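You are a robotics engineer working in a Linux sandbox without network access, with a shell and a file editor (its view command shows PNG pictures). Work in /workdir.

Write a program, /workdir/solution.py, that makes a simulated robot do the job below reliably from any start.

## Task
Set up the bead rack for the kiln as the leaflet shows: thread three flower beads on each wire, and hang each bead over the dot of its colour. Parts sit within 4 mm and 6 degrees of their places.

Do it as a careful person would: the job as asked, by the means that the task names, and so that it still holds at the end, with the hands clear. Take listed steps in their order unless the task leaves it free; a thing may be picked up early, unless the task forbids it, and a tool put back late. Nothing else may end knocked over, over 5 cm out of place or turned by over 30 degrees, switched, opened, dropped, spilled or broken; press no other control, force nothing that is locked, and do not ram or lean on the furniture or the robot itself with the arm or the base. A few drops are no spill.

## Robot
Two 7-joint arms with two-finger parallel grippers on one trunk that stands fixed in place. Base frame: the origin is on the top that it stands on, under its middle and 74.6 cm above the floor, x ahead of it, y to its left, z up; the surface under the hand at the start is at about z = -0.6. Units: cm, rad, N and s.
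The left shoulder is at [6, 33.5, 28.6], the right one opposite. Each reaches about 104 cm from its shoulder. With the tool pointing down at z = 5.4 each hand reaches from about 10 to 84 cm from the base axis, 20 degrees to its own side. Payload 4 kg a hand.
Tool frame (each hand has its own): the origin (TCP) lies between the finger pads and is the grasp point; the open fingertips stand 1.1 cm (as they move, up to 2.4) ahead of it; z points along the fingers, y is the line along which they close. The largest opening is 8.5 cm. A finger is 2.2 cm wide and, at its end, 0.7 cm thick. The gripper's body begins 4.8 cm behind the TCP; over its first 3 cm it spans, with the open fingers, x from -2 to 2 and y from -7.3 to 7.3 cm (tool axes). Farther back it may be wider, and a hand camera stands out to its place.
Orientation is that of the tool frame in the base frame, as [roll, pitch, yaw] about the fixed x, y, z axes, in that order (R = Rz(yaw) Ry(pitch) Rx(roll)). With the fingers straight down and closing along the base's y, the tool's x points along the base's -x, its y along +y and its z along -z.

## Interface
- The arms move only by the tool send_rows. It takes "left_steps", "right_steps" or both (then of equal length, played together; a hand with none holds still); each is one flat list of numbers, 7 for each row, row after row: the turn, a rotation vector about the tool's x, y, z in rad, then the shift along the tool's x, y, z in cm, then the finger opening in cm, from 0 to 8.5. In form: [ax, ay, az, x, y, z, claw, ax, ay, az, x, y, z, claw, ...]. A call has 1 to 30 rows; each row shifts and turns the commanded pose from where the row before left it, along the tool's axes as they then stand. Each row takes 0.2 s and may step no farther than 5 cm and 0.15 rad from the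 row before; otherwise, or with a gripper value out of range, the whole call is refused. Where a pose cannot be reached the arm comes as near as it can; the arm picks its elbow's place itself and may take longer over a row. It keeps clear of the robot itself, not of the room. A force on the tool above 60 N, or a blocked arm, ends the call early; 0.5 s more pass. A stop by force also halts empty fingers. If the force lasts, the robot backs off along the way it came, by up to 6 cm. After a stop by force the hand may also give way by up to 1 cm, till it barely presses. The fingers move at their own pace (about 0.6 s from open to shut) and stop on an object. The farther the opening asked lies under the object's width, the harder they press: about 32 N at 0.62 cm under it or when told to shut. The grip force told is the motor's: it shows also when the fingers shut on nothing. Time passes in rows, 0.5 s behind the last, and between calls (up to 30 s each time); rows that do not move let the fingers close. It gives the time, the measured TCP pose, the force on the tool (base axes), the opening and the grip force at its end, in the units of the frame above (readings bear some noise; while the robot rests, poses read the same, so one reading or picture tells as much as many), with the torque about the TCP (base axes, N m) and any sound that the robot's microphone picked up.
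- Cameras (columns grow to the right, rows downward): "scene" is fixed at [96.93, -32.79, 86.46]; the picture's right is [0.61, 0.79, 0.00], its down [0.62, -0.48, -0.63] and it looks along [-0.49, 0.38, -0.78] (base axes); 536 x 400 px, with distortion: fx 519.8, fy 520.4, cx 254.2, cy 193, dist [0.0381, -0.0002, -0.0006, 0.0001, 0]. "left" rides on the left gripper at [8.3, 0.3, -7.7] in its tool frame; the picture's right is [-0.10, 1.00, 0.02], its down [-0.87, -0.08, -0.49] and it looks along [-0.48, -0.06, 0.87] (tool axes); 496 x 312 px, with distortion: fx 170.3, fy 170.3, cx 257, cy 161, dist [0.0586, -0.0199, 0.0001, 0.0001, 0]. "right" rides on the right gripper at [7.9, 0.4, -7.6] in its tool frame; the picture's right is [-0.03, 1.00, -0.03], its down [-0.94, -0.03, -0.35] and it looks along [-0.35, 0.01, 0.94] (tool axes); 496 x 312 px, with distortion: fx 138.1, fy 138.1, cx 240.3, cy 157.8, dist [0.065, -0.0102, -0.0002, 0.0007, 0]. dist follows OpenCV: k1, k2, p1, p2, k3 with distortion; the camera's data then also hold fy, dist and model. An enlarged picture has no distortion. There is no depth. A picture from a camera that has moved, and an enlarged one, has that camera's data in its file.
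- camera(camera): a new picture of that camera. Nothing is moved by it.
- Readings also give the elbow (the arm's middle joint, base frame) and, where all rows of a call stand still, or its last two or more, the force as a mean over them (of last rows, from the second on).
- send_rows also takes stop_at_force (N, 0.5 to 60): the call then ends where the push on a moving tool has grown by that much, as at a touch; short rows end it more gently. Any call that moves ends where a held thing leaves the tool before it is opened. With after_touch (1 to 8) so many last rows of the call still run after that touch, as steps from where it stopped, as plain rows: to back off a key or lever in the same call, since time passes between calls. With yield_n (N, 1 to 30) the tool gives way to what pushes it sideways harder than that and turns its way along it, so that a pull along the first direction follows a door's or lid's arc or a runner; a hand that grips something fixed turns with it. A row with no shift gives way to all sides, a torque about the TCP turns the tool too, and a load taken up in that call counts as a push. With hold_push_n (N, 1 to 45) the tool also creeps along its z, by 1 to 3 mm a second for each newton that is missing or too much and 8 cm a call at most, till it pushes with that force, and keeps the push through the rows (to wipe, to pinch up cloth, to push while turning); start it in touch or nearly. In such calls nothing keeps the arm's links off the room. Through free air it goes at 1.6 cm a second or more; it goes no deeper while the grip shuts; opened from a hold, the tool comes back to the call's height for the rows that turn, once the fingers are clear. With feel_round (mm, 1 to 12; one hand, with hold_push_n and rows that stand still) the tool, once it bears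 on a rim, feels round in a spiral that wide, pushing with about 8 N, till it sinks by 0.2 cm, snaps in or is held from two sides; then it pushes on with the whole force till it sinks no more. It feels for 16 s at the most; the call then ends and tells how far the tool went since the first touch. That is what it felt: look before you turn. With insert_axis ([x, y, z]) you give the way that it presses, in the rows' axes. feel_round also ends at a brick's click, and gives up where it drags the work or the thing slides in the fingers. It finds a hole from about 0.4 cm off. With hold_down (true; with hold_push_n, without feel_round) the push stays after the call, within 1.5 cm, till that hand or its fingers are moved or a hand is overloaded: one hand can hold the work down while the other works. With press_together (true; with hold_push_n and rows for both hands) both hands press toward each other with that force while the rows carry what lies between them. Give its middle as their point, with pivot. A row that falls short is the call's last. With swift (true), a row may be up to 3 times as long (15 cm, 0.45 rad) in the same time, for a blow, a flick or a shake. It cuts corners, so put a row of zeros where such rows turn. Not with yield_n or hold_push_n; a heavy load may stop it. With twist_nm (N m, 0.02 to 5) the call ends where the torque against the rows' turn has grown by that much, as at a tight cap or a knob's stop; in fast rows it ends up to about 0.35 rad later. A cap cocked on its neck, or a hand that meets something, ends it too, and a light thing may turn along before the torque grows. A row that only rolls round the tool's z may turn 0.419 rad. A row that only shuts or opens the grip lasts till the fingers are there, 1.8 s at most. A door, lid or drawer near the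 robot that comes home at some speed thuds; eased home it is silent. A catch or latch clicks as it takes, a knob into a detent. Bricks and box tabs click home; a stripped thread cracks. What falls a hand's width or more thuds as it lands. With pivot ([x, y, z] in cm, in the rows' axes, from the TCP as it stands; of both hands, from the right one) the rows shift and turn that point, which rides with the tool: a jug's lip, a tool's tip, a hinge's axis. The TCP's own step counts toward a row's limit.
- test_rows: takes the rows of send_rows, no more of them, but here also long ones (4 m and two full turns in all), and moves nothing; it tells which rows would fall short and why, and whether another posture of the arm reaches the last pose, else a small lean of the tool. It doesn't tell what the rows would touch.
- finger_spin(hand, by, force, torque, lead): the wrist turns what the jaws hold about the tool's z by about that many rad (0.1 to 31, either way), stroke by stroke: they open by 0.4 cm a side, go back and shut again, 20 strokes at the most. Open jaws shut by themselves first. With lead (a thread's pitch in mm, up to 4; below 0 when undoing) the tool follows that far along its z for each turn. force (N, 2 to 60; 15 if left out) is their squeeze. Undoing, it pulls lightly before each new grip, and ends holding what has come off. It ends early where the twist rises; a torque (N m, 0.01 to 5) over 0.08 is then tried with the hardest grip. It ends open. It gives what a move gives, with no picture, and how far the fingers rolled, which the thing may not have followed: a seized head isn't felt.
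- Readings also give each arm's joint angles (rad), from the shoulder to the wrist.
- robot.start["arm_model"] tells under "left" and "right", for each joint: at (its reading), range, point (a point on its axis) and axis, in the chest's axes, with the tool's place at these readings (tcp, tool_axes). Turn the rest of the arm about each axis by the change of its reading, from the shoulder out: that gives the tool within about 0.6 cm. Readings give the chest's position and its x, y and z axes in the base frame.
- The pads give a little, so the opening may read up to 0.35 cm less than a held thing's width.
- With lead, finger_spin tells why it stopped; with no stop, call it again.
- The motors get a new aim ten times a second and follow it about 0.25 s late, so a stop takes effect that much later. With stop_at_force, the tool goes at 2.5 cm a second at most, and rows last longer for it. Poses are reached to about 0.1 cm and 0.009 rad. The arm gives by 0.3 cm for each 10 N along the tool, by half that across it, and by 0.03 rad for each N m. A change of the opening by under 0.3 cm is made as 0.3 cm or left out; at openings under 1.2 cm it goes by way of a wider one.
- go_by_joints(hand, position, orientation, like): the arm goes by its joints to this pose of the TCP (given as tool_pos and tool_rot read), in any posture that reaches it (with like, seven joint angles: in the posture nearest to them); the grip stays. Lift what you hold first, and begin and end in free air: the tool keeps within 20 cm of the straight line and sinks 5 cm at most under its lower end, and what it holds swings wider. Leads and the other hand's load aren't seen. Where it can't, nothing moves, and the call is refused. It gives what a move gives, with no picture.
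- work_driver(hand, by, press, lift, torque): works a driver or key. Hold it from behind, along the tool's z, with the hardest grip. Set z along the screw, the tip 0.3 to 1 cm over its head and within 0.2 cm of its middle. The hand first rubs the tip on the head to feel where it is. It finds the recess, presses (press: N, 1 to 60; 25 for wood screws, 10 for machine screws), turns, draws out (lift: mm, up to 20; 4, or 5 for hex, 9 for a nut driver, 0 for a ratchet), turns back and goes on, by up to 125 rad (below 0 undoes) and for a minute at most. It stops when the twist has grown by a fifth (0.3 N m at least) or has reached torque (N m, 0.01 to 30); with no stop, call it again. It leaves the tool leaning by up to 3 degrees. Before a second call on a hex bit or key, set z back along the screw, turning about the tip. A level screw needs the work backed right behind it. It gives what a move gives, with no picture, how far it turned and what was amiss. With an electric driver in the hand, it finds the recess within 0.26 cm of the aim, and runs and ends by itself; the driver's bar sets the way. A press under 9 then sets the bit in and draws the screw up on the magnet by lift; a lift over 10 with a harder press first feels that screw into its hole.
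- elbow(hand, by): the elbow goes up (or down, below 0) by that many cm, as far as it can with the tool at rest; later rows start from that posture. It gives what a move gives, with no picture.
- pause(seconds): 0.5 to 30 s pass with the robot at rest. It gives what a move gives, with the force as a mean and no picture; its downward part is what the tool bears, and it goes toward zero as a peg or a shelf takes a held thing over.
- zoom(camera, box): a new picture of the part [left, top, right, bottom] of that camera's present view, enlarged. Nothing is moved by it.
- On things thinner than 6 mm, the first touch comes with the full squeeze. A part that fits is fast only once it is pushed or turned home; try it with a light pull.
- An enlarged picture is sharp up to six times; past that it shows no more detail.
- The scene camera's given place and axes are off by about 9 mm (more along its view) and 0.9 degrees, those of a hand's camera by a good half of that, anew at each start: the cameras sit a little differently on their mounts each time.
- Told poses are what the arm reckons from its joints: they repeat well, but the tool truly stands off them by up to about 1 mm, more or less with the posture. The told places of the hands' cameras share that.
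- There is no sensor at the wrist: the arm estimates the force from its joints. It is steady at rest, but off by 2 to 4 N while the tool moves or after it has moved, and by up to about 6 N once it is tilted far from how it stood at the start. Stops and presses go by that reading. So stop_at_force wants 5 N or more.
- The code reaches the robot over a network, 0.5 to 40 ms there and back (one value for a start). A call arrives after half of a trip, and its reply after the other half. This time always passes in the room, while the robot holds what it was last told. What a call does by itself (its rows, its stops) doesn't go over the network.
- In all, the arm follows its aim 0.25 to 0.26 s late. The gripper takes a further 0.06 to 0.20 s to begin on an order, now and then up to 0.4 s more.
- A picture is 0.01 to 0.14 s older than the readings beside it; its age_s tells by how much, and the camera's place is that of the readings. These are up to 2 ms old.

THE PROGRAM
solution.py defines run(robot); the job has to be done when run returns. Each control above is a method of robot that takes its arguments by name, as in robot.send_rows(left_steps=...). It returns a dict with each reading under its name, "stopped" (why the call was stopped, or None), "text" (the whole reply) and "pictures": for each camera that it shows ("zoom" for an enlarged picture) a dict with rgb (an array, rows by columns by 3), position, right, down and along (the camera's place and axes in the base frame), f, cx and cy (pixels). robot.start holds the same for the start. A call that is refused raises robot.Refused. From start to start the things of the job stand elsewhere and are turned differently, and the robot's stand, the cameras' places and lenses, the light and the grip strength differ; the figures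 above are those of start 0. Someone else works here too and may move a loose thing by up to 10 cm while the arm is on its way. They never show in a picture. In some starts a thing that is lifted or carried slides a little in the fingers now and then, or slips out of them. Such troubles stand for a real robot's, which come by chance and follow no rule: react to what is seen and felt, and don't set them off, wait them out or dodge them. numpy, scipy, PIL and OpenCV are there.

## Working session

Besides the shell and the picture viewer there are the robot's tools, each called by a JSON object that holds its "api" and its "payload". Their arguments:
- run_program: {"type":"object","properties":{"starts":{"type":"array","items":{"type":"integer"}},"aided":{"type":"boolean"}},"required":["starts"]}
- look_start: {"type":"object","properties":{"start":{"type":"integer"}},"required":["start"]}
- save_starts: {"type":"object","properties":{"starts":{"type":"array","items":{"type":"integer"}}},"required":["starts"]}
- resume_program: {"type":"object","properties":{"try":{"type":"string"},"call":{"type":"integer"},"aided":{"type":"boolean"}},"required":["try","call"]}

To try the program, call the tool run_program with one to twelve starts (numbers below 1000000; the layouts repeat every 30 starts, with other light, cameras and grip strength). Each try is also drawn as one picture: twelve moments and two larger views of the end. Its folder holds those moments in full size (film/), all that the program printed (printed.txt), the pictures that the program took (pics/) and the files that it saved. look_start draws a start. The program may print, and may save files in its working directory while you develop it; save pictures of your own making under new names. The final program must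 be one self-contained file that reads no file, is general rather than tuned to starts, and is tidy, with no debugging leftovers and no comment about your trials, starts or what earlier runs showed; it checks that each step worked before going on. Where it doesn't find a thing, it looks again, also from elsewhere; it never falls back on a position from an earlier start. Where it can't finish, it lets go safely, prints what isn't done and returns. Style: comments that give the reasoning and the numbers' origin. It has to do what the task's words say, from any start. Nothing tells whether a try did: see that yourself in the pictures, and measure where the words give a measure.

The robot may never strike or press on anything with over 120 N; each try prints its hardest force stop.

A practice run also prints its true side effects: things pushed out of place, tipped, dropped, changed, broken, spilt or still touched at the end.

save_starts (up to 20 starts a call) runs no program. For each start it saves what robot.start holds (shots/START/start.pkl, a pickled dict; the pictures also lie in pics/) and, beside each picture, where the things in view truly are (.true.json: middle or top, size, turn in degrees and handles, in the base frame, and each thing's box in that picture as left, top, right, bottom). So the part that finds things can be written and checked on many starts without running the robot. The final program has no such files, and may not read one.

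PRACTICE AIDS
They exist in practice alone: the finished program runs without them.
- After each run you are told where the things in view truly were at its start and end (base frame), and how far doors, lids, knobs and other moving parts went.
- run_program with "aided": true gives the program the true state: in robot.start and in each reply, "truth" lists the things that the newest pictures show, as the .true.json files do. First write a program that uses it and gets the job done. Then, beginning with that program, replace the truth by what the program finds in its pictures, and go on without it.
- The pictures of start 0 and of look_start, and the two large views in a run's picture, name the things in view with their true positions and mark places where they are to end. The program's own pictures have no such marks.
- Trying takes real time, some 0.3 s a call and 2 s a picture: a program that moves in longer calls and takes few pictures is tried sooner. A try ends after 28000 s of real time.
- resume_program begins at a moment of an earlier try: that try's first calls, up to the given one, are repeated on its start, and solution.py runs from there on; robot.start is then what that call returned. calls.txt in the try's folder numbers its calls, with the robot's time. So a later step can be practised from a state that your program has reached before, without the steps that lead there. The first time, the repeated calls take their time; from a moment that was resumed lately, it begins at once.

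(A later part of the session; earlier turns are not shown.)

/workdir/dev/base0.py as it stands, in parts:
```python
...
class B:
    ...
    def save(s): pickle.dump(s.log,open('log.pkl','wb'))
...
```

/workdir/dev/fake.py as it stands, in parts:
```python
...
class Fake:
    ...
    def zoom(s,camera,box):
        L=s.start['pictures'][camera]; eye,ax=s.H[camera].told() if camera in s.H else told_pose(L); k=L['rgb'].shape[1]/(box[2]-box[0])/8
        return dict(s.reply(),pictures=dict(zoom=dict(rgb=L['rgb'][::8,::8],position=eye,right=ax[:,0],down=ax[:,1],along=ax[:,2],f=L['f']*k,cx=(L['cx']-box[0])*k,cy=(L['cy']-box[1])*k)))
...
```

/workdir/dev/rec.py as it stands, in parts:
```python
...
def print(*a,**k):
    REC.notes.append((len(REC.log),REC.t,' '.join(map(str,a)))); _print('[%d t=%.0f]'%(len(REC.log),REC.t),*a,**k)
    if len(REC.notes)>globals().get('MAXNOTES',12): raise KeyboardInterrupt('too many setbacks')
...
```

View /workdir/dev/v.png

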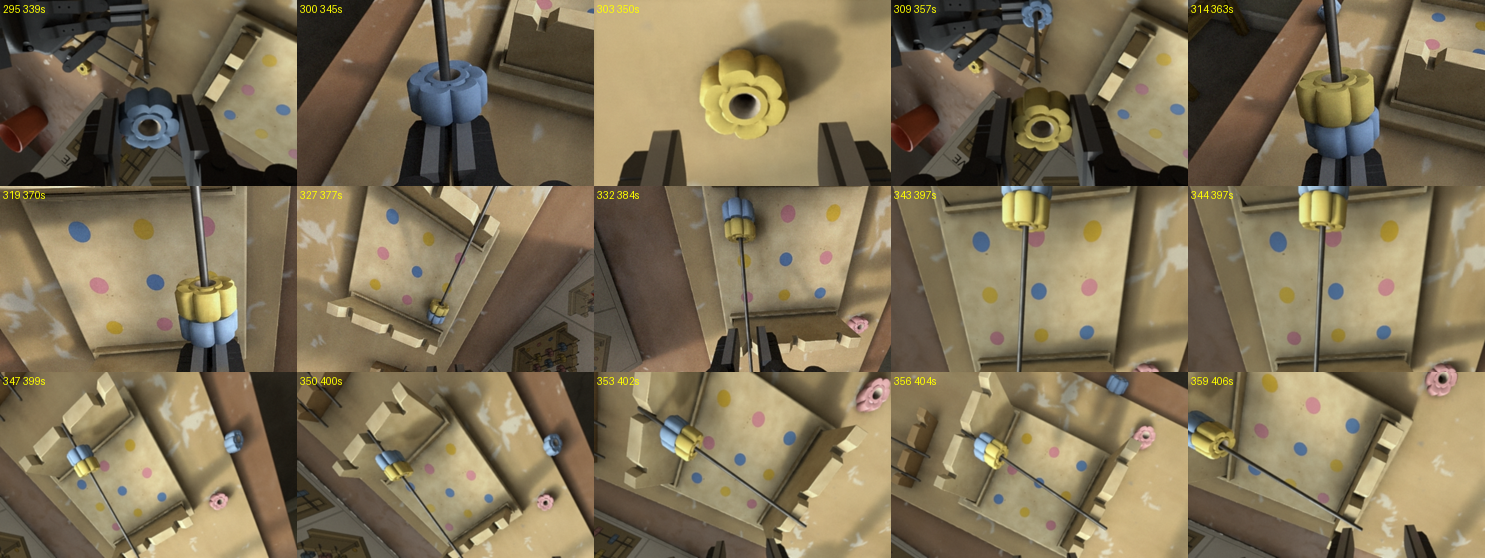

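```bash
cd /workdir && sed -n 190,283p src/40_bench.py; sed -n 1,135p src/30_things.py
```

```text
        if self.left.load and self.right.load:
            raise Setback("no hand is free")
        return self.hands_for(place)[0]

    def inspect(self, guess, hand=None):
        """Measures a part from two sides, if need be from a third, and notes it if it is there."""
        hand = hand or self.free_hand(guess.centre)
        self.forget(guess)
        pictures = []
        for _ in range(3):
            pictures.append(self.look(hand, guess.outline(), guess.reach + 1.5, pictures))
            if len(pictures) > 1:
                part = guess.fitted(pictures, self.palette, *guess.doubt())
                # What lies far from the guess may reach out of the pictures.
                framed = np.linalg.norm((part.centre - guess.centre)[:2]) < 3 or len(pictures) > 2
                if framed and part.credible(self.floor(part.centre)):
                    part = part.settled(self.floor(part.centre), pictures, self.palette)
                    self.note(part, *part.beads_on(pictures, self.palette))
                    return part
                if part.match < 0.6 * part.sure:
                    break
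                guess = part
        return None

    def forget(self, *parts):
        self.parts = [part for part in self.parts if part not in parts]

    def note(self, *parts):
        self.forget(*(known for known in self.parts if any(map(known.coincides, parts))))
        self.parts += parts

    def sweeps(self, near):
        """Pictures of the whole bench: by the scene camera, by the hands from the nearest spot
        on, and by the hands again from between those spots."""
        yield [self.scene.look(self.board.at(u, 2), 19) for u in (-40, -14, 14, 40)]
        ring = 10 * np.roll(circle(8), 2, axis=1)
        for along, across in (((-42, 42), (-7, 12)), ((-50, 50), (-14, 18))):
            spots = self.board.place(block(along, across, 0, step=21))
            for spot in sorted(spots, key=lambda spot: np.linalg.norm(spot - near)):
                with suppress(NoWay):
                    yield [self.look(self.free_hand(spot), spot + ring, 14)]

    def search(self, spot, counts, near):
        """Looks for parts with the spotting function, until so many of each stuff are accounted
        for or the whole bench has been seen."""
        def lacking():
            return [stuff for stuff, count in counts.items()
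                    if sum(part.stuff == stuff for part in self.parts + held) < count]

        held, sweeps = self.left.held() + self.right.held(), self.sweeps(near)
        earlier = len(self.duds)
        while lacking() and (pictures := next(sweeps, None)):
            # A few duds are enough for one view, and two for one place in one search.
            enough = len(self.duds) + 2 + len(lacking())
            for guess in sorted(spot(pictures, self.palette, self.board, self.rack),
                                key=lambda guess: sum(map(guess.coincides, self.duds))):
                # A guess is only sure of its line of sight.
                known = [part.posed(pictures[0].onto(part.centre, guess.centre[2]))
                         for part in self.parts + held]
                if (guess.stuff in lacking() and len(self.duds) < enough
                        and sum(map(guess.coincides, self.duds[earlier:])) < 2
                        and not any(part.coincides(guess, 2.0) for part in known)):
                    self.duds.append(guess)
                    with suppress(NoWay):
                        if self.inspect(guess):
                            self.duds.pop()

    # --- Finding the foot, and with it the cameras' true places

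    def find_foot(self):
        """A first idea of the foot, good to 2 cm. It is sought wherever both hands can reach."""
        middle = np.array([46.0, 0.0, FOOT_TOP])
        for attempt in range(3):
            for camera in (self.scene, self.right, self.left):
                picture = camera.look(middle, 22)
                rack, _ = find_dots(picture, middle, 30, 0.15)
                if rack:
                    self.first_sight = self.first_sight or (camera, picture)
                    return rack
            # Clear the scene camera's view, and then bring a hand's camera over the middle.
            for hand in (self.left, self.right):
                aside = 5 if attempt and hand is self.right else 36
                hand.follow([(np.array([44, aside * hand.side, 30]), downward(0))])
        raise Setback("the foot of the rack is nowhere to be seen")

    def sight_dots(self, camera):
        picture = camera.look(self.rack.top, 8.5)
        return picture, find_dots(picture, self.rack.top, 12, 0.05)[1]

    def feel_foot(self, hand):
        """The height of the foot's top, by touching it with shut fingers."""
        top = self.rack.top + fingertip(0) * UP
        hand.asked = 0
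        hand.follow([(top + 7 * UP, hand.axes), (top + 2.2 * UP, hand.axes)])
class Part:
    """A loose part. Its x axis runs along a plate or wire, and through a bead's hole.

    A part is measured by laying pairs of probes across the edges that a camera would see, and
    seeking the pose in which most pairs have the part's stuff on their inner side only. That
    share is its match: 0.8 or more for a part in plain view. Each kind has a level of match that
    look-alikes stay under (sure), and a lower one for where it is expected but is partly hidden
    by the fingers (sure_close). Each kind also gives its reach from its middle, its body as
    points, the outline that a picture of it should show, and how far off a guess can be (doubt).
    """

    AXIS = np.array([1.0, 0.0, 0.0])
    landmark = [0, 0, 0]    # the middle of what is measured
    either_way = 0.0        # what an edge counts for when it is brighter outside

    def __init__(self, stuff, scale, centre, axes):
        self.stuff, self.scale, self.centre, self.axes = stuff, scale, centre, axes
        self.match = 0.0

    @property
    def axis(self):
        return self.axes[:, 0]

    @property
    def found(self):
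        return self.match > self.sure

    def at(self, points):
        return self.centre + self.scale * np.asarray(points, float) @ self.axes.T

    def posed(self, centre, axes=None):
        return type(self)(self.stuff, self.scale, centre, self.axes if axes is None else axes)

    def reversed(self):
        return self.posed(self.centre, self.axes * [-1, -1, 1])

    def seen_from(self, pos, axes):
        """The part in the axes of a hand with this pose."""
        return self.posed((self.centre - pos) @ axes, axes.T @ self.axes)

    def coincides(self, other, within=1.0):
        """Whether two sightings can only be of one part."""
        gap = (other.centre - self.centre) * [1, 1, 0.5]
        return other.stuff == self.stuff and np.linalg.norm(gap) < within

    def play(self):
        """The shifts and turns by which a measured part may still be off, or have been nudged."""
        return 0.8 * self.axes.T[:2], 0.06 * self.axes.T[2]

    def credible(self, floor):
        """Whether to believe in a part that was found like this over a floor of this height."""
        return self.found

    def settled(self, floor, pictures, palette):
        """The part as it would come to rest, where that is surer than its measured pose."""
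        return self

    def beads_on(self, pictures, palette, expected=0):
        """The beads that the pictures show threaded on it. Those expected need less proof."""
        return []

    def fitted(self, pictures, palette, shifts, turns=()):
        """The part in the pose that matches the pictures best. It may lie off the present one by
        any share of each shift and of each turn (a rotation vector), either way."""
        images = [palette.likeness(picture.tones, self.stuff) for picture in pictures]
        freedom = block_diag(np.reshape(shifts, (-1, 3)), np.reshape(turns, (-1, 3)))
        travel = np.linalg.norm(freedom * np.repeat([1, self.reach], 3), axis=1)

        def poses(shares):
            change = np.atleast_2d(shares) @ freedom
            return (self.centre + change[:, :3],
                    Rotation.from_rotvec(change[:, 3:]).as_matrix() @ self.axes)

        def match(shares, gap):
            centres, axes = poses(shares)
            total, count = 0, 0
            for picture, image in zip(pictures, images):
                eyes = (picture.eye - centres)[:, None] @ axes / self.scale
                *pair, weight = self.probes(eyes, gap)
                inner, outer = (centres[:, None] + self.scale * side @ axes.transpose(0, 2, 1)
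                                for side in pair)
                step = np.tanh(2 * (picture.sample(image, inner) - picture.sample(image, outer)))
                step += (1 + self.either_way) * np.maximum(-step, 0) * bool(self.either_way)
                seen = picture.shows(outer)
                total += np.sum(step * weight * seen, axis=1)
                count += np.sum(weight * np.where(seen, 1, 0.3), axis=1)
            return total / count

        # Differential evolution, with the probes closing in on the edges as it settles.
        random = np.random.default_rng(0)
        trials = np.vstack([0 * travel, random.uniform(-1, 1, (300 * len(travel), len(travel)))])
        for gap in np.geomspace(0.4, 0.05, 30):
            # Where the pictures leave it open, the present pose is preferred.
            best = trials[np.argsort(0.02 * np.sum(trials ** 2, 1) - match(trials, gap))[:20]]
            a, b, c = best[random.integers(20, size=(3, 100))]
            jitter = random.normal(size=a.shape) * np.minimum(0.2 * gap / travel, 0.3)
            trials = np.vstack([best, np.clip(a + 0.7 * (b - c) + jitter, -1, 1)])
        found = self.posed(*(each[0] for each in poses(np.median(best, axis=0))))
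        found.match = match(np.median(best, axis=0), 0.15)[0]
        return found


class Bead(Part):
    name, reach, sure, sure_close = "bead", BEAD_RADIUS, 0.62, 0.45

    @property
    def flat(self):
        return abs(self.axis[2]) > np.cos(0.3)      # the axis is measured to 0.2 rad

    def doubt(self):
        return np.diag([1.6, 1.6, 2.0]), 1.6 * self.axes.T[1:]

    def play(self):
        return 0.8 * LEVEL, []

    def outline(self):
        return self.centre + 2.5 * np.vstack([LEVEL, -LEVEL])

    def credible(self, floor):
        # A narrow strip of reddish bench can match by 0.8, but not as a bead that rests on it.
        return self.match > self.sure + min(0.3 * abs(self.body()[:, 2].min() - floor), 0.23)

    def settled(self, floor, pictures, palette):
        # A bead may overhang an edge, so the level next above counts as well.
        for height in floor + self.scale * (BEAD_THICK / 2 + np.array([0, BOARD_THICK])):
            if self.flat and abs(self.centre[2] - height) < 0.55:
                lying = self.posed(np.r_[self.centre[:2], height], frame(UP))
                return lying.fitted(pictures, palette, 0.4 * LEVEL)
        return self

    def probes(self, eyes, gap):
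        """The outline of a drum with rounded edges, which the petals fill to 0.4 mm but for the
        narrow cuts between them, and the mouth of the hole."""
        rounding, radius, half = 0.35, BEAD_RADIUS, 0.66
        sight = unit(eyes)
```

```bash
cd /workdir && sed -n '276,345p' runs/035_start217/calls.txt | awk '{printf "%s:%s:%s  ", $1,$2,substr($4,1,4)} END{print ""}'; sed -n 322,342p src/50_job.py; sed -n 411,446p src/50_job.py; cp solution.py /tmp/solution_v8.py
cat > solution.py <<'EOF'
def run(robot):
    s=robot.start
    print({k:s[k] for k in s if k.startswith('left_') or k in('time','stopped')})
    print(s['text'][-300:])
    for c in('scene','left'):
        r=robot.camera(camera=c)
        for t in r.get('truth',[]):
            if c=='scene': print(t)
    robot.zoom(camera='scene',box=[190,90,390,250])
EOF
```

```text
276:311.8:send  277:311.8:test  278:314.9:send  279:315.0:zoom  280:315.8:send  281:317.3:send  282:318.4:send  283:319.0:test  284:325.4:send  285:327.6:elbo  286:329.1:send  287:329.2:test  288:331.9:send  289:331.9:zoom  290:332.7:send  291:334.4:send  292:335.3:send  293:335.4:test  294:338.9:send  295:338.9:zoom  296:339.8:send  297:343.3:send  298:344.4:send  299:345.4:send  300:345.4:zoom  301:346.0:test  302:349.5:send  303:349.5:zoom  304:350.3:send  305:351.8:send  306:352.9:send  307:353.0:test  308:356.5:send  309:356.6:zoom  310:357.6:send  311:361.1:send  312:362.1:send  313:363.1:send  314:363.2:zoom  315:363.3:test  316:366.4:send  317:366.4:test  318:369.9:send  319:370.0:zoom  320:370.7:send  321:372.5:send  322:373.4:send  323:374.1:send  324:374.9:send  325:374.9:test  326:376.6:send  327:376.7:zoom  328:377.1:test  329:381.2:send  330:383.0:elbo  331:384.1:send  332:384.1:zoom  333:384.9:send  334:386.6:send  335:387.6:send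  336:387.9:test  337:389.9:send  338:390.8:send  339:390.9:test  340:394.0:send  341:394.1:test  342:396.9:send  343:397.0:zoom  344:397.0:zoom  345:397.1:test  
    def make_handy(self, bead, row):
        """Lays a bead ready for threading, or else clears the way to it."""
        if self.left.load and not (self.handy(bead.centre) and self.best_grip(self.right, bead)):
            self.hang_wire(row)
        for hand in self.hands_for(bead.centre):
            try:
                self.take_bead(hand, bead)
            except NoWay:
                continue
            self.set_down(hand)
            return
        wires = [wire for wire in self.all(Wire)
                 if wire.hinders(bead) and self.row_of(wire) is None]
        free = [later for later in range(row, 3) if not self.wire_in(later)]
        if self.left.load or not wires or not free:
            self.drag(bead)
        self.take_wire(max(wires, key=lambda wire: wire.hinders(bead)), row)
        self.hang_wire(free[0])

    # --- Wires

    def fetch_wire(self, wire):
        """Lays a wire that has rolled somewhere awkward in the open, by any hand and any grip."""
        for hand in self.hands_for(wire.centre):
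            grips = self.lengthwise_grips(hand, wire, [0, *np.arange(-9.5, 10)], WIRE_DEPTHS)
            try:
                self.take(hand, wire, grips, 2 * WIRE_RADIUS * wire.scale, WIRE_SPARE)
            except NoWay:
                continue
            self.set_down(hand)
            raise Setback("a wire had to be laid in the open")
        self.forget(wire)
        raise Setback("a wire cannot be gripped where it seems to lie")

    def shed_beads(self, end):
        """Lets the beads on one side of the left hand's fingers slide off the wire, gently: that
        end is dipped to the board, where they stop, and then drawn out of them."""
        left = self.left
        wire, *beads = left.load
        staying = [bead for bead in beads if end * bead.centre[0] < 0]
        if staying == beads:
            return

        def dipped(pos, axes, slope=0.8):
            point, tilted = wire.at([end * wire.reach, 0, 0]), axes @ turn([0, -end * slope, 0])
            low = np.r_[(pos + axes @ point)[:2], self.board.origin[2] + 1.1]
            return low - tilted @ point, tilted

        boxes, points = hand_boxes(left.opening, 0), self.surroundings(left)
        pos, axes = self.go(left, [(cost, *pose) for cost, *pose in self.free_places(left)
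                                   if left.reaches(*dipped(*pose))
                                   and self.clearance(boxes, *dipped(*pose), points) > 1])
        left.follow([dipped(pos, axes, slope) for slope in np.linspace(0.2, 0.8, 13)], 0.3)
        self.trouble = left.held()[0].at([end * wire.reach, 0, 0])
        left.load = [wire, *staying]
        left.move_by(3 * UP - 8 * end * axes @ wire.axis, 0.1)
```

{"api": "resume_program", "payload": {"try": "035_start217", "call": 335, "aided": true}}

```text
start 217: the program ran to its end; ended at 388 s after 3 calls; force stops 0; side effects: br wire3 is still touched; picture: runs/036_start217/film.png
truly, at the start (base frame, cm): notched end plate middle [25.0, -9.9, 3.6], turned 86.0 degrees; notched end plate middle [22.3, -15.8, 3.6], turned -93.0 degrees; bead wire middle [54.6, 23.3, 2.1], turned -136.0 degrees; flower bead middle [10.5, -15.5, 1.0], turned -2.0 degrees; flower bead middle [72.8, 5.3, 0.6], turned 17.0 degrees; flower bead middle [50.8, -16.1, 0.5], turned 74.0 degrees; bead wire middle [57.3, 20.5, 2.1], turned -136.0 degrees; flower bead middle [52.3, 30.6, -0.2], turned 58.0 degrees; flower bead middle [9.1, -19.7, 1.0], turned -19.0 degrees; flower bead middle [51.3, -9.5, 1.0], turned -12.0 degrees; bead wire middle [60.1, 17.7, 2.1], turned -136.0 degrees; flower bead middle [36.2, 10.8, 1.0], turned 130.0 degrees; flower bead middle [19.9, -29.2, 1.0], turned -175.0 degrees; flower bead middle [25.9, -31.8, 1.0], turned -118.0 degrees; bead rack leaflet middle [24.1, 25.3, 12.4], turned 37.0 degrees; bead rack foot middle [41.0, -0.6, 1.6], turned 44.0 degrees
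truly, at the end (base frame, cm): notched end plate middle [46.7, 4.8, 5.1], turned 44.0 degrees; notched end plate middle [35.4, -6.0, 5.1], turned -136.0 degrees; bead wire middle [54.6, 23.3, 2.1], turned -136.0 degrees; flower bead middle [10.5, -15.5, 1.0], turned -2.0 degrees; flower bead middle [39.7, 5.1, 3.5], turned 113.0 degrees; flower bead middle [50.8, -16.1, 0.5], turned 74.0 degrees; bead wire middle [57.3, 20.5, 2.1], turned -136.0 degrees; flower bead middle [52.3, 30.6, -0.2], turned 58.0 degrees; flower bead middle [9.1, -19.7, 1.0], turned -19.0 degrees; flower bead middle [42.1, -17.1, 1.0], turned 35.0 degrees; bead wire middle [35.8, 1.2, 5.7], turned 45.0 degrees; flower bead middle [40.7, 6.1, 3.4], turned 0.0 degrees; flower bead middle [19.9, -29.2, 1.0], turned -175.0 degrees; flower bead middle [25.9, -31.8, 1.0], turned -118.0 degrees; bead rack foot middle [41.1, -0.6, 1.6], turned 44.0 degrees; bead rack board middle [42.7, -2.3, 1.0], turned 44.0 degrees
left_joint angles': [1.134, 0.599, 0.386, 1.855, -0.312, 0.747, -1.337], 'left_elbow': [16.6, 11.6, 63.2]}
ng: 3.96
right_grasp_force: 0.0
right_joint angles: [0.047, 0.187, 0.284, 1.616, -0.054, 1.346, 0.241]
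right_elbow: [13.99, -33.19, 69.9]
left joints allow a turn about the tool's z of: [5.76, -2.443]
chest position: [0.01, -0.0, 28.58]
chest axes: [[1.0, 0.0, 0.0], [0.0, 1.0, 0.0], [0.0, 0.0, 1.0]]
{'name': 'notched end plate', 'centre': [46.7, 4.8, 5.1], 'size': [1.4, 13.7, 6.4], 'yaw': 44.0, 'tilt': 0, 'foot_top_z': [1.9, 8.3]}
{'name': 'notched end plate', 'centre': [35.4, -6.0, 5.1], 'size': [1.4, 13.7, 6.4], 'yaw': -136.0, 'tilt': 0, 'foot_top_z': [1.9, 8.3]}
{'name': 'bead wire', 'centre': [54.6, 23.3, 2.1], 'size': [19.5, 0.4, 0.4], 'yaw': -136.0, 'tilt': 15, 'foot_top_z': [1.8, 2.3]}
{'name': 'flower bead', 'centre': [10.5, -15.5, 1.0], 'size': [2.8, 2.7, 1.4], 'yaw': -2.0, 'tilt': 0, 'foot_top_z': [0.3, 1.7]}
{'name': 'flower bead', 'centre': [39.7, 5.1, 3.5], 'size': [2.8, 2.7, 1.4], 'yaw': 113.0, 'tilt': 70, 'foot_top_z': [1.4, 5.5]}
{'name': 'flower bead', 'centre': [50.8, -16.1, 0.5], 'size': [2.8, 2.7, 1.4], 'yaw': 74.0, 'tilt': 37, 'foot_top_z': [-1.2, 2.2]}
{'name': 'bead wire', 'centre': [57.3, 20.5, 2.1], 'size': [19.5, 0.4, 0.4], 'yaw': -136.0, 'tilt': 15, 'foot_top_z': [1.8, 2.3]}
{'name': 'flower bead', 'centre': [52.3, 30.6, -0.2], 'size': [2.8, 2.7, 1.4], 'yaw': 58.0, 'tilt': 0, 'foot_top_z': [-0.8, 0.5]}
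{'name': 'flower bead', 'centre': [9.1, -19.7, 1.0], 'size': [2.8, 2.7, 1.4], 'yaw': -19.0, 'tilt': 0, 'foot_top_z': [0.3, 1.7]}
{'name': 'flower bead', 'centre': [42.1, -17.1, 1.0], 'size': [2.8, 2.7, 1.4], 'yaw': 35.0, 'tilt': 0, 'foot_top_z': [0.3, 1.7]}
{'name': 'bead wire', 'centre': [35.8, 1.2, 5.7], 'size': [19.5, 0.4, 0.4], 'yaw': 45.0, 'tilt': 25, 'foot_top_z': [2.1, 9.2]}
{'name': 'flower bead', 'centre': [40.7, 6.1, 3.4], 'size': [2.8, 2.7, 1.4], 'yaw': 0.0, 'tilt': 70, 'foot_top_z': [1.5, 5.3]}
{'name': 'flower bead', 'centre': [19.9, -29.2, 1.0], 'size': [2.8, 2.7, 1.4], 'yaw': -175.0, 'tilt': 0, 'foot_top_z': [0.3, 1.7]}
{'name': 'flower bead', 'centre': [25.9, -31.8, 1.0], 'size': [2.8, 2.7, 1.4], 'yaw': -118.0, 'tilt': 0, 'foot_top_z': [0.3, 1.7]}
{'name': 'bead rack foot', 'centre': [41.1, -0.6, 1.6], 'size': [20.5, 16.6, 2.5], 'yaw': 44.0, 'tilt': 0, 'foot_top_z': [0.3, 2.9]}
{'name': 'bead rack board', 'centre': [42.7, -2.3, 1.0], 'size': [81.9, 29.3, 3.7], 'yaw': 44.0, 'tilt': 0, 'foot_top_z': [-0.8, 2.9]}
```

{"api": "resume_program", "payload": {"try": "035_start217", "call": 337, "aided": true}}

```text
start 217: the program ran to its end; ended at 390 s after 3 calls; force stops 0; side effects: none; picture: runs/037_start217/film.png
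truly, at the start (base frame, cm): notched end plate middle [25.0, -9.9, 3.6], turned 86.0 degrees; notched end plate middle [22.3, -15.8, 3.6], turned -93.0 degrees; bead wire middle [54.6, 23.3, 2.1], turned -136.0 degrees; flower bead middle [10.5, -15.5, 1.0], turned -2.0 degrees; flower bead middle [72.8, 5.3, 0.6], turned 17.0 degrees; flower bead middle [50.8, -16.1, 0.5], turned 74.0 degrees; bead wire middle [57.3, 20.5, 2.1], turned -136.0 degrees; flower bead middle [52.3, 30.6, -0.2], turned 58.0 degrees; flower bead middle [9.1, -19.7, 1.0], turned -19.0 degrees; flower bead middle [51.3, -9.5, 1.0], turned -12.0 degrees; bead wire middle [60.1, 17.7, 2.1], turned -136.0 degrees; flower bead middle [36.2, 10.8, 1.0], turned 130.0 degrees; flower bead middle [19.9, -29.2, 1.0], turned -175.0 degrees; flower bead middle [25.9, -31.8, 1.0], turned -118.0 degrees; bead rack leaflet middle [24.1, 25.3, 12.4], turned 37.0 degrees; bead rack foot middle [41.0, -0.6, 1.6], turned 44.0 degrees
truly, at the end (base frame, cm): notched end plate middle [47.2, 5.3, 5.2], turned 44.0 degrees; notched end plate middle [35.4, -6.0, 5.1], turned -136.0 degrees; bead wire middle [54.6, 23.3, 2.1], turned -136.0 degrees; flower bead middle [10.5, -15.5, 1.0], turned -2.0 degrees; flower bead middle [44.3, 3.2, 7.6], turned 121.0 degrees; flower bead middle [50.8, -16.1, 0.5], turned 74.0 degrees; bead wire middle [57.3, 20.5, 2.1], turned -136.0 degrees; flower bead middle [52.3, 30.6, -0.2], turned 58.0 degrees; flower bead middle [9.1, -19.7, 1.0], turned -19.0 degrees; flower bead middle [42.1, -17.1, 1.0], turned 35.0 degrees; bead wire middle [40.3, 0.4, 8.1], turned 36.0 degrees; flower bead middle [45.4, 4.1, 7.5], turned -43.0 degrees; flower bead middle [19.9,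 -29.2, 1.0], turned -175.0 degrees; flower bead middle [25.9, -31.8, 1.0], turned -118.0 degrees; bead rack foot middle [41.1, -0.6, 1.6], turned 44.0 degrees; bead rack board middle [42.7, -2.3, 1.0], turned 44.0 degrees
joint angles': [0.873, 0.574, 0.194, 1.627, -0.133, 0.955, -0.564], 'left_elbow': [21.21, 15.81, 63.9]}
ight_elbow: [13.98, -33.2, 69.91]
left joints allow a turn about the tool's z of: [4.712, -3.316]
chest position: [0.01, -0.0, 28.58]
chest axes: [[1.0, 0.0, 0.0], [0.0, 1.0, 0.0], [0.0, 0.0, 1.0]]
stopped in row 8 (left hand): the held thing left the tool; the commanded pose is now the measured one
{'name': 'notched end plate', 'centre': [47.2, 5.3, 5.2], 'size': [1.4, 13.7, 6.4], 'yaw': 44.0, 'tilt': 15, 'foot_top_z': [1.9, 8.5]}
{'name': 'notched end plate', 'centre': [35.4, -6.0, 5.1], 'size': [1.4, 13.7, 6.4], 'yaw': -136.0, 'tilt': 0, 'foot_top_z': [1.9, 8.3]}
{'name': 'bead wire', 'centre': [54.6, 23.3, 2.1], 'size': [19.5, 0.4, 0.4], 'yaw': -136.0, 'tilt': 15, 'foot_top_z': [1.8, 2.3]}
{'name': 'flower bead', 'centre': [10.5, -15.5, 1.0], 'size': [2.8, 2.7, 1.4], 'yaw': -2.0, 'tilt': 0, 'foot_top_z': [0.3, 1.7]}
{'name': 'flower bead', 'centre': [44.3, 3.2, 7.6], 'size': [2.8, 2.7, 1.4], 'yaw': 122.0, 'tilt': 87, 'foot_top_z': [5.6, 9.6]}
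{'name': 'flower bead', 'centre': [50.8, -16.1, 0.5], 'size': [2.8, 2.7, 1.4], 'yaw': 74.0, 'tilt': 37, 'foot_top_z': [-1.2, 2.2]}
{'name': 'bead wire', 'centre': [57.3, 20.5, 2.1], 'size': [19.5, 0.4, 0.4], 'yaw': -136.0, 'tilt': 15, 'foot_top_z': [1.8, 2.3]}
{'name': 'flower bead', 'centre': [52.3, 30.6, -0.2], 'size': [2.8, 2.7, 1.4], 'yaw': 58.0, 'tilt': 0, 'foot_top_z': [-0.8, 0.5]}
{'name': 'flower bead', 'centre': [9.1, -19.7, 1.0], 'size': [2.8, 2.7, 1.4], 'yaw': -19.0, 'tilt': 0, 'foot_top_z': [0.3, 1.7]}
{'name': 'flower bead', 'centre': [42.1, -17.1, 1.0], 'size': [2.8, 2.7, 1.4], 'yaw': 35.0, 'tilt': 0, 'foot_top_z': [0.3, 1.7]}
{'name': 'bead wire', 'centre': [40.3, 0.4, 8.1], 'size': [19.5, 0.4, 0.4], 'yaw': 36.0, 'tilt': 13, 'foot_top_z': [7.3, 8.9]}
{'name': 'flower bead', 'centre': [45.4, 4.1, 7.5], 'size': [2.8, 2.7, 1.4], 'yaw': -43.0, 'tilt': 87, 'foot_top_z': [5.8, 9.3]}
{'name': 'flower bead', 'centre': [19.9, -29.2, 1.0], 'size': [2.8, 2.7, 1.4], 'yaw': -175.0, 'tilt': 0, 'foot_top_z': [0.3, 1.7]}
{'name': 'flower bead', 'centre': [25.9, -31.8, 1.0], 'size': [2.8, 2.7, 1.4], 'yaw': -118.0, 'tilt': 0, 'foot_top_z': [0.3, 1.7]}
{'name': 'bead rack foot', 'centre': [41.1, -0.6, 1.6], 'size': [20.5, 16.6, 2.5], 'yaw': 44.0, 'tilt': 0, 'foot_top_z': [0.3, 2.9]}
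{'name': 'bead rack board', 'centre': [42.7, -2.3, 1.0], 'size': [81.9, 29.3, 3.7], 'yaw': 44.0, 'tilt': 0, 'foot_top_z': [-0.8, 2.9]}
```

{"api": "resume_program", "payload": {"try": "035_start217", "call": 314, "aided": true}}

```text
start 217: the program ran to its end; ended at 363 s after 3 calls; force stops 0; side effects: br wire3 is still touched; br bead31 is still touched; picture: runs/038_start217/film.png
truly, at the start (base frame, cm): notched end plate middle [25.0, -9.9, 3.6], turned 86.0 degrees; notched end plate middle [22.3, -15.8, 3.6], turned -93.0 degrees; bead wire middle [54.6, 23.3, 2.1], turned -136.0 degrees; flower bead middle [10.5, -15.5, 1.0], turned -2.0 degrees; flower bead middle [72.8, 5.3, 0.6], turned 17.0 degrees; flower bead middle [50.8, -16.1, 0.5], turned 74.0 degrees; bead wire middle [57.3, 20.5, 2.1], turned -136.0 degrees; flower bead middle [52.3, 30.6, -0.2], turned 58.0 degrees; flower bead middle [9.1, -19.7, 1.0], turned -19.0 degrees; flower bead middle [51.3, -9.5, 1.0], turned -12.0 degrees; bead wire middle [60.1, 17.7, 2.1], turned -136.0 degrees; flower bead middle [36.2, 10.8, 1.0], turned 130.0 degrees; flower bead middle [19.9, -29.2, 1.0], turned -175.0 degrees; flower bead middle [25.9, -31.8, 1.0], turned -118.0 degrees; bead rack leaflet middle [24.1, 25.3, 12.4], turned 37.0 degrees; bead rack foot middle [41.0, -0.6, 1.6], turned 44.0 degrees
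truly, at the end (base frame, cm): notched end plate middle [46.8, 4.8, 5.1], turned 44.0 degrees; notched end plate middle [35.5, -6.1, 5.1], turned -136.0 degrees; bead wire middle [54.6, 23.3, 2.1], turned -136.0 degrees; flower bead middle [10.5, -15.5, 1.0], turned -2.0 degrees; flower bead middle [58.6, 4.5, 13.0], turned 94.0 degrees; flower bead middle [50.8, -16.1, 0.5], turned 74.0 degrees; bead wire middle [57.3, 20.5, 2.1], turned -136.0 degrees; flower bead middle [52.3, 30.6, -0.2], turned 58.0 degrees; flower bead middle [9.1, -19.7, 1.0], turned -19.0 degrees; flower bead middle [42.1, -17.1, 1.0], turned 35.0 degrees; bead wire middle [58.6, 4.7, 13.2], turned 66.0 degrees; flower bead middle [58.8, 5.2, 11.8], turned 7.0 degrees; flower bead middle [19.9, -29.2, 1.0], turned -175.0 degrees; flower bead middle [25.9, -31.8, 1.0], turned -118.0 degrees; bead rack board middle [42.7, -2.3, 1.0], turned 44.0 degrees; bead rack foot middle [41.1, -0.6, 1.6], turned 44.0 degrees
{'stopped': None, 'time': 363.2, 'left_tool_pos': [59.94, 7.6, 11.28], 'left_tool_rot': [3.133, -1.046, -1.995], 'left_ft_force': [-1.6, -0.7, -0.4], 'left_moment': [0.24, -0.12, 0.22], 'left_opening': 0.36, 'left_grasp_force': 34.3, 'left_joint angles': [-0.033, 1.196, -0.12, 0.967, -0.815, 1.539, 2.236], 'left_elbow': [45.08, 34.8, 44.12]}
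3.51 times; it has an f, cx and cy of its own
{'name': 'notched end plate', 'centre': [46.8, 4.8, 5.1], 'size': [1.4, 13.7, 6.4], 'yaw': 44.0, 'tilt': 0, 'foot_top_z': [1.9, 8.3]}
{'name': 'notched end plate', 'centre': [35.5, -6.1, 5.1], 'size': [1.4, 13.7, 6.4], 'yaw': -136.0, 'tilt': 0, 'foot_top_z': [1.9, 8.3]}
{'name': 'bead wire', 'centre': [54.6, 23.3, 2.1], 'size': [19.5, 0.4, 0.4], 'yaw': -136.0, 'tilt': 15, 'foot_top_z': [1.8, 2.3]}
{'name': 'flower bead', 'centre': [58.6, 4.5, 13.0], 'size': [2.8, 2.7, 1.4], 'yaw': 94.0, 'tilt': 30, 'foot_top_z': [11.5, 14.5]}
{'name': 'flower bead', 'centre': [50.8, -16.1, 0.5], 'size': [2.8, 2.7, 1.4], 'yaw': 74.0, 'tilt': 37, 'foot_top_z': [-1.2, 2.2]}
{'name': 'bead wire', 'centre': [57.3, 20.5, 2.1], 'size': [19.5, 0.4, 0.4], 'yaw': -136.0, 'tilt': 15, 'foot_top_z': [1.8, 2.3]}
{'name': 'flower bead', 'centre': [52.3, 30.6, -0.2], 'size': [2.8, 2.7, 1.4], 'yaw': 58.0, 'tilt': 0, 'foot_top_z': [-0.8, 0.5]}
{'name': 'flower bead', 'centre': [9.1, -19.7, 1.0], 'size': [2.8, 2.7, 1.4], 'yaw': -19.0, 'tilt': 0, 'foot_top_z': [0.3, 1.7]}
{'name': 'flower bead', 'centre': [42.1, -17.1, 1.0], 'size': [2.8, 2.7, 1.4], 'yaw': 35.0, 'tilt': 0, 'foot_top_z': [0.3, 1.7]}
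{'name': 'bead wire', 'centre': [58.6, 4.7, 13.2], 'size': [19.5, 0.4, 0.4], 'yaw': 66.0, 'tilt': 61, 'foot_top_z': [4.6, 21.7]}
{'name': 'flower bead', 'centre': [58.8, 5.2, 11.8], 'size': [2.8, 2.7, 1.4], 'yaw': 7.0, 'tilt': 30, 'foot_top_z': [10.3, 13.4]}
{'name': 'flower bead', 'centre': [19.9, -29.2, 1.0], 'size': [2.8, 2.7, 1.4], 'yaw': -175.0, 'tilt': 0, 'foot_top_z': [0.3, 1.7]}
{'name': 'flower bead', 'centre': [25.9, -31.8, 1.0], 'size': [2.8, 2.7, 1.4], 'yaw': -118.0, 'tilt': 0, 'foot_top_z': [0.3, 1.7]}
{'name': 'bead rack board', 'centre': [42.7, -2.3, 1.0], 'size': [81.9, 29.3, 3.7], 'yaw': 44.0, 'tilt': 0, 'foot_top_z': [-0.8, 2.9]}
{'name': 'bead rack foot', 'centre': [41.1, -0.6, 1.6], 'size': [20.5, 16.6, 2.5], 'yaw': 44.0, 'tilt': 0, 'foot_top_z': [0.3, 2.9]}
{'name': 'glaze jar', 'centre': [87.0, 31.7, 4.1], 'size': [6.6, 6.6, 9.9], 'yaw': -55.0, 'tilt': 0, 'foot_top_z': [-0.8, 9.1]}
```

```bash
cd /workdir && cp /tmp/solution_v8.py solution.py; sed -n 135,345p src/30_things.py; cat runs/035_start217/pics/345_zoom.json; python3 - <<'EOF'
from PIL import Image
a=[Image.open('/workdir/runs/035_start217/pics/%d_zoom.png'%i).convert('RGB') for i in (330,345)]
M=Image.new('RGB',(1500,900))
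for i,im in enumerate(a): M.paste(im.crop((170,0,320,180)).resize((750,900),Image.LANCZOS),(750*i,0))
M.save('/workdir/dev/v.png')
EOF
```

```text
        sight = unit(eyes)
        facing = sight[..., :1]
        near = np.where(facing < 0, -1, 1)
        spokes = circle(32)
        out = near * unit(np.cross(np.cross(self.AXIS, spokes), sight))
        rim = ((radius - rounding) * spokes + rounding * out
               + (half - rounding) * np.tanh(50 * out[..., :1]) * self.AXIS)
        flank = unit(np.cross(self.AXIS, sight)) * np.repeat([[-1], [1]], 4, axis=0)
        side = radius * flank + np.tile([-0.36, -0.12, 0.12, 0.36], 2)[:, None] * self.AXIS
        mouth = BEAD_MOUTH * spokes + near * BEAD_THICK / 2 * self.AXIS
        # The wall between mouth and valleys is only 6 mm wide.
        inner = [rim - gap * out, side - gap * flank, mouth + min(gap, 0.3) * spokes]
        outer = [rim + gap * out, side + gap * flank, mouth - min(gap, 0.3) * spokes]
        square = np.abs(facing[:, 0])
        weight = np.repeat(np.hstack([square ** 0, np.sqrt(1 - square ** 2), square]),
                           [32, 8, 32], axis=1)
        return np.concatenate(inner, 1), np.concatenate(outer, 1), weight

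    def body(self):
        return self.at(np.vstack([BEAD_RADIUS * circle(16) + x * self.AXIS for x in (-0.6, 0.6)]))


class ThreadedBead(Bead):
    """A bead on a level wire, seen from above. Its faces lie in shade, so the lit band of its rim
    tells its place three times better than its outline does."""

    sure, sure_close = 0.55, 0.33

    def filled(self, picture, palette):
        """The share of it that has its colour. A dot seen behind the wire fills under half."""
        facing = self.posed(self.centre, frame(self.axis, picture.eye - self.centre))
        band = facing.at(block((-0.4, 0.4), (-1, 1), 0.7, step=0.2))
        return palette.coloured(picture.sample(picture.tones, band[None]), self.stuff).mean()

    def probes(self, eyes, gap):
        near = unit(eyes * [0, 1, 1])
        flank = np.cross(self.AXIS, near)
        angles = np.tile(np.linspace(-0.9, 0.9, 10), 2)[:, None]
        face = np.repeat([[-1], [1]], 10, axis=0) * self.AXIS
        arcs = ((BEAD_RADIUS + BEAD_VALLEY) / 2 * (np.cos(angles) * near + np.sin(angles) * flank)
                + 0.67 * face)
        aside = flank * np.repeat([[-1], [1]], 4, axis=0)
        sides = 1.4 * aside + np.tile([-0.36, -0.12, 0.12, 0.36], 2)[:, None] * self.AXIS
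        wide = max(gap, 0.15)       # either a petal or a valley may be at the side
        return (np.hstack([arcs - gap * face, sides - wide * aside]),
                np.hstack([arcs + gap * face, sides + wide * aside]), 1.0)


class Wire(Part):
    name, reach, sure, sure_close = "wire", WIRE_LONG / 2, 0.45, 0.25
    shown_from = -9.6

    def doubt(self):
        """Along its z, the line of sight, it may be anywhere from the bench to the rack's top."""
        return self.axes.T * [[9], [0.7], [6]], self.axes.T[1:] * [[0.6], [0.05]]

    def play_in_notches(self):
        """It can lie 3 cm off along itself before an end drops out, but hardly aside or askew."""
        return self.axes.T[:2] * [[3], [0.55]], 0.04 * UP

    def coincides(self, other, within=1.0):
        along, *aside = (other.centre - self.centre) @ self.axes
        return other.stuff == self.stuff and np.linalg.norm([along / 7, *aside]) < within

    def credible(self, floor):
        # Shadows along edges match by 0.6, and a piece of another wire, seen end-on, by 0.75.
        sunk = max(floor - self.centre[2], 0)
        return self.match > 0.62 + 0.4 * self.axis[2] ** 2 + 0.3 * sunk

    def settled(self, floor, pictures, palette):
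        lying = floor + WIRE_RADIUS * self.scale
        if self.centre[2] < lying + 0.3:
            return self.posed(np.r_[self.centre[:2], lying], frame(level(bearing(self.axis))))
        return self.posed(self.centre, frame(self.axis))

    def beads_on(self, pictures, palette, expected=0):
        beads = []
        for colour in COLOURS:
            bead = ThreadedBead(colour, self.scale, self.at([0, 0, -BEAD_SAG]), self.axes)
            bead = bead.fitted(pictures, palette, self.axes.T[:2] * [[7], [0.3]])
            bead.match *= max(bead.filled(picture, palette) for picture in pictures)
            beads.append(bead)
        return [bead for rank, bead in enumerate(sorted(beads, key=lambda bead: -bead.match))
                if bead.found or rank < expected and bead.match > bead.sure_close]

    def outline(self):
        return self.at(block((-11, 11), 0, 0, step=5.5))

    def along(self, part):
        """How far along the wire a part is, from its middle."""
        return (part.centre - self.centre) @ self.axis

    def carries(self, bead):
        aside = bead.centre - self.centre - self.along(bead) * self.axis
        return (np.linalg.norm(aside) < 0.7 and abs(self.along(bead)) < self.reach
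                and abs(bead.axis @ self.axis) > 0.7)

    def hinders(self, bead):
        """By how much it is in the way of fingers round a loose bead, which reach out 3.3 cm."""
        along, aside, _ = (bead.centre - self.centre) @ frame(self.axis)
        return max(0, 3.3 - np.hypot(max(abs(along) - self.reach * self.scale, 0), aside))

    def covers(self, part):
        """Whether lifting another part would lift this wire too."""
        gaps = self.at(block((-10, 10), 0, 0))[:, None] - part.body()
        across = np.linalg.norm(gaps[..., :2], axis=2) < 0.45
        return part is not self and np.any(across & (gaps[..., 2] > -0.1))

    def probes(self, eyes, gap):
        """The flanks and the ends, which are half balls."""
        line = np.linspace(self.shown_from, 9.6, 25)[:, None] * self.AXIS
        flank = unit(np.cross(self.AXIS, eyes))
        way = np.repeat([[-1], [1]], 3, axis=0) * self.AXIS
        balls = (WIRE_LONG / 2 - WIRE_RADIUS) * way
        sight = unit(eyes - balls)
        onward = unit(np.cross(np.cross(sight, way), sight))
        out = np.hstack([flank * np.repeat([[-1], [1]], 25, axis=0),
                         unit(onward + flank * np.tile([-0.5, 0, 0.5], 2)[:, None])])
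        core = np.vstack([line, line, balls])
        weight = np.repeat([1, 2], [50, 6]) * (core[:, 0] > self.shown_from - 1)
        return core + max(WIRE_RADIUS - gap, 0) * out, core + (WIRE_RADIUS + gap) * out, weight

    def body(self):
        return self.at(block((-10, 10), (-WIRE_RADIUS, WIRE_RADIUS), WIRE_RADIUS))


class Tip(Wire):
    """A wire of which only the front third shows, ahead of fingers and beads."""

    shown_from, sure = 3.5, 0.7
    either_way = 0.8        # it gleams, and is seen against the dark bench


class Plate(Part):
    """Its z axis points to the notched edge."""

    name, reach, sure, sure_close = "plate", PLATE_LONG / 2, 0.75, 0.45
    landmark = [0, 0, PLATE_HIGH / 2]
    either_way = 0.5        # the hand's shadow can make it darker than the board

    def doubt(self):
        return np.diag([1.4, 1.4, 2.0]), 0.12 * self.axes.T[1:]

    def outline(self):
        return self.at(block((-8, 8), 0, PLATE_HIGH / 2, step=4))

    def probes(self, eyes, gap):
        """The four lands of the notched edge, its ends, and the dark throats of the notches."""
        top, half = PLATE_HIGH / 2, PLATE_THICK / 2
        lands = np.r_[1.1:4:0.7, 6.1, 6.7]
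        inner, outer = [], []
        for side in (-1, 1):
            for x in np.r_[lands, -lands]:
                inner.append([x, side * (half - gap), top])
                outer.append([x, side * (half + gap), top])
            for y in (-0.4, 0, 0.4):
                inner.append([side * (PLATE_LONG / 2 - gap), y, top])
                outer.append([side * (PLATE_LONG / 2 + gap), y, top])
                for x in np.array([-1, 0, 1]) * DOT_PITCH[1]:
                    inner.append([x + side * (NOTCH_THROAT / 2 + gap), y, top - 0.65])
                    outer.append([x + side * max(NOTCH_THROAT / 2 - gap, 0), y, top - 0.65])
        return np.array(inner), np.array(outer), 1.0

    def body(self):
        return self.at(block((-7, 7), (-0.7, 0.7), (-3.3, 3.3), step=0.7))


class FallenPlate(Plate):
    """A plate on its face. Its z axis points up from that, and its y axis to the notched edge."""

    landmark = [0, 0, PLATE_THICK / 2]
    either_way = 0.0

    def doubt(self):
        return np.diag([1.6, 1.6, 2.0]), self.axes.T * [[0.5], [0.25], [0.15]]

    def outline(self):
        return self.at(block((-8, 8), (-4, 4), 0, step=8))

    def probes(self, eyes, gap):
        """The outline of the upper face. Only the notches tell which way round it lies."""
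        end, top, funnel = PLATE_LONG / 2, PLATE_HIGH / 2, (NOTCH_MOUTH + NOTCH_THROAT) / 4
        edges = []      # a point of the outline, and the way out from it
        for side in (-1, 1):
            edges += [[side * x, y * top, 0, y] for x in (1.3, 2.5, 3.7, 6.4) for y in (-1, 1)]
            edges += [[side * end, y, side, 0] for y in np.linspace(-2.8, 2.8, 5)]
            for x in np.array([-1, 0, 1]) * DOT_PITCH[1]:
                edges += [[x + side * funnel, top - 0.33, -0.8 * side, 0.6],
                          [x + side * NOTCH_THROAT / 2, top - 0.9, -side, 0]]
        points, out = np.insert(np.hsplit(np.array(edges), 2), 2, 0, axis=2)
        return points + self.landmark - gap * out, points + self.landmark + gap * out, 1.0

    def body(self):
        return self.at(block((-7, 7), (-3.3, 3.3), (-0.7, 0.7), step=0.7))


def disc(radius):
    return cv2.getStructuringElement(cv2.MORPH_ELLIPSE, (2 * round(radius) + 1,) * 2)


def peaks(strength, least, apart):
    """The indices of a map's peaks, strongest first."""
    strength = strength.copy()
    while strength.max() > least:
        index = np.unravel_index(strength.argmax(), strength.shape)
        yield index
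        cv2.circle(strength, (int(index[1]), int(index[0])), round(apart), 0, -1)


def bench(rack, height, step):
    """A level grid over all that lies between the leaflet and the bench's front edge."""
{"position": [61.06, -10.08, 33.07], "right": [-0.4126, -0.7448, -0.5246], "down": [-0.8833, 0.1863, 0.4302], "along": [-0.2226, 0.6408, -0.7347], "f": 482.1, "cx": 216.7, "cy": 99.6, "age_s": 0.021}
```

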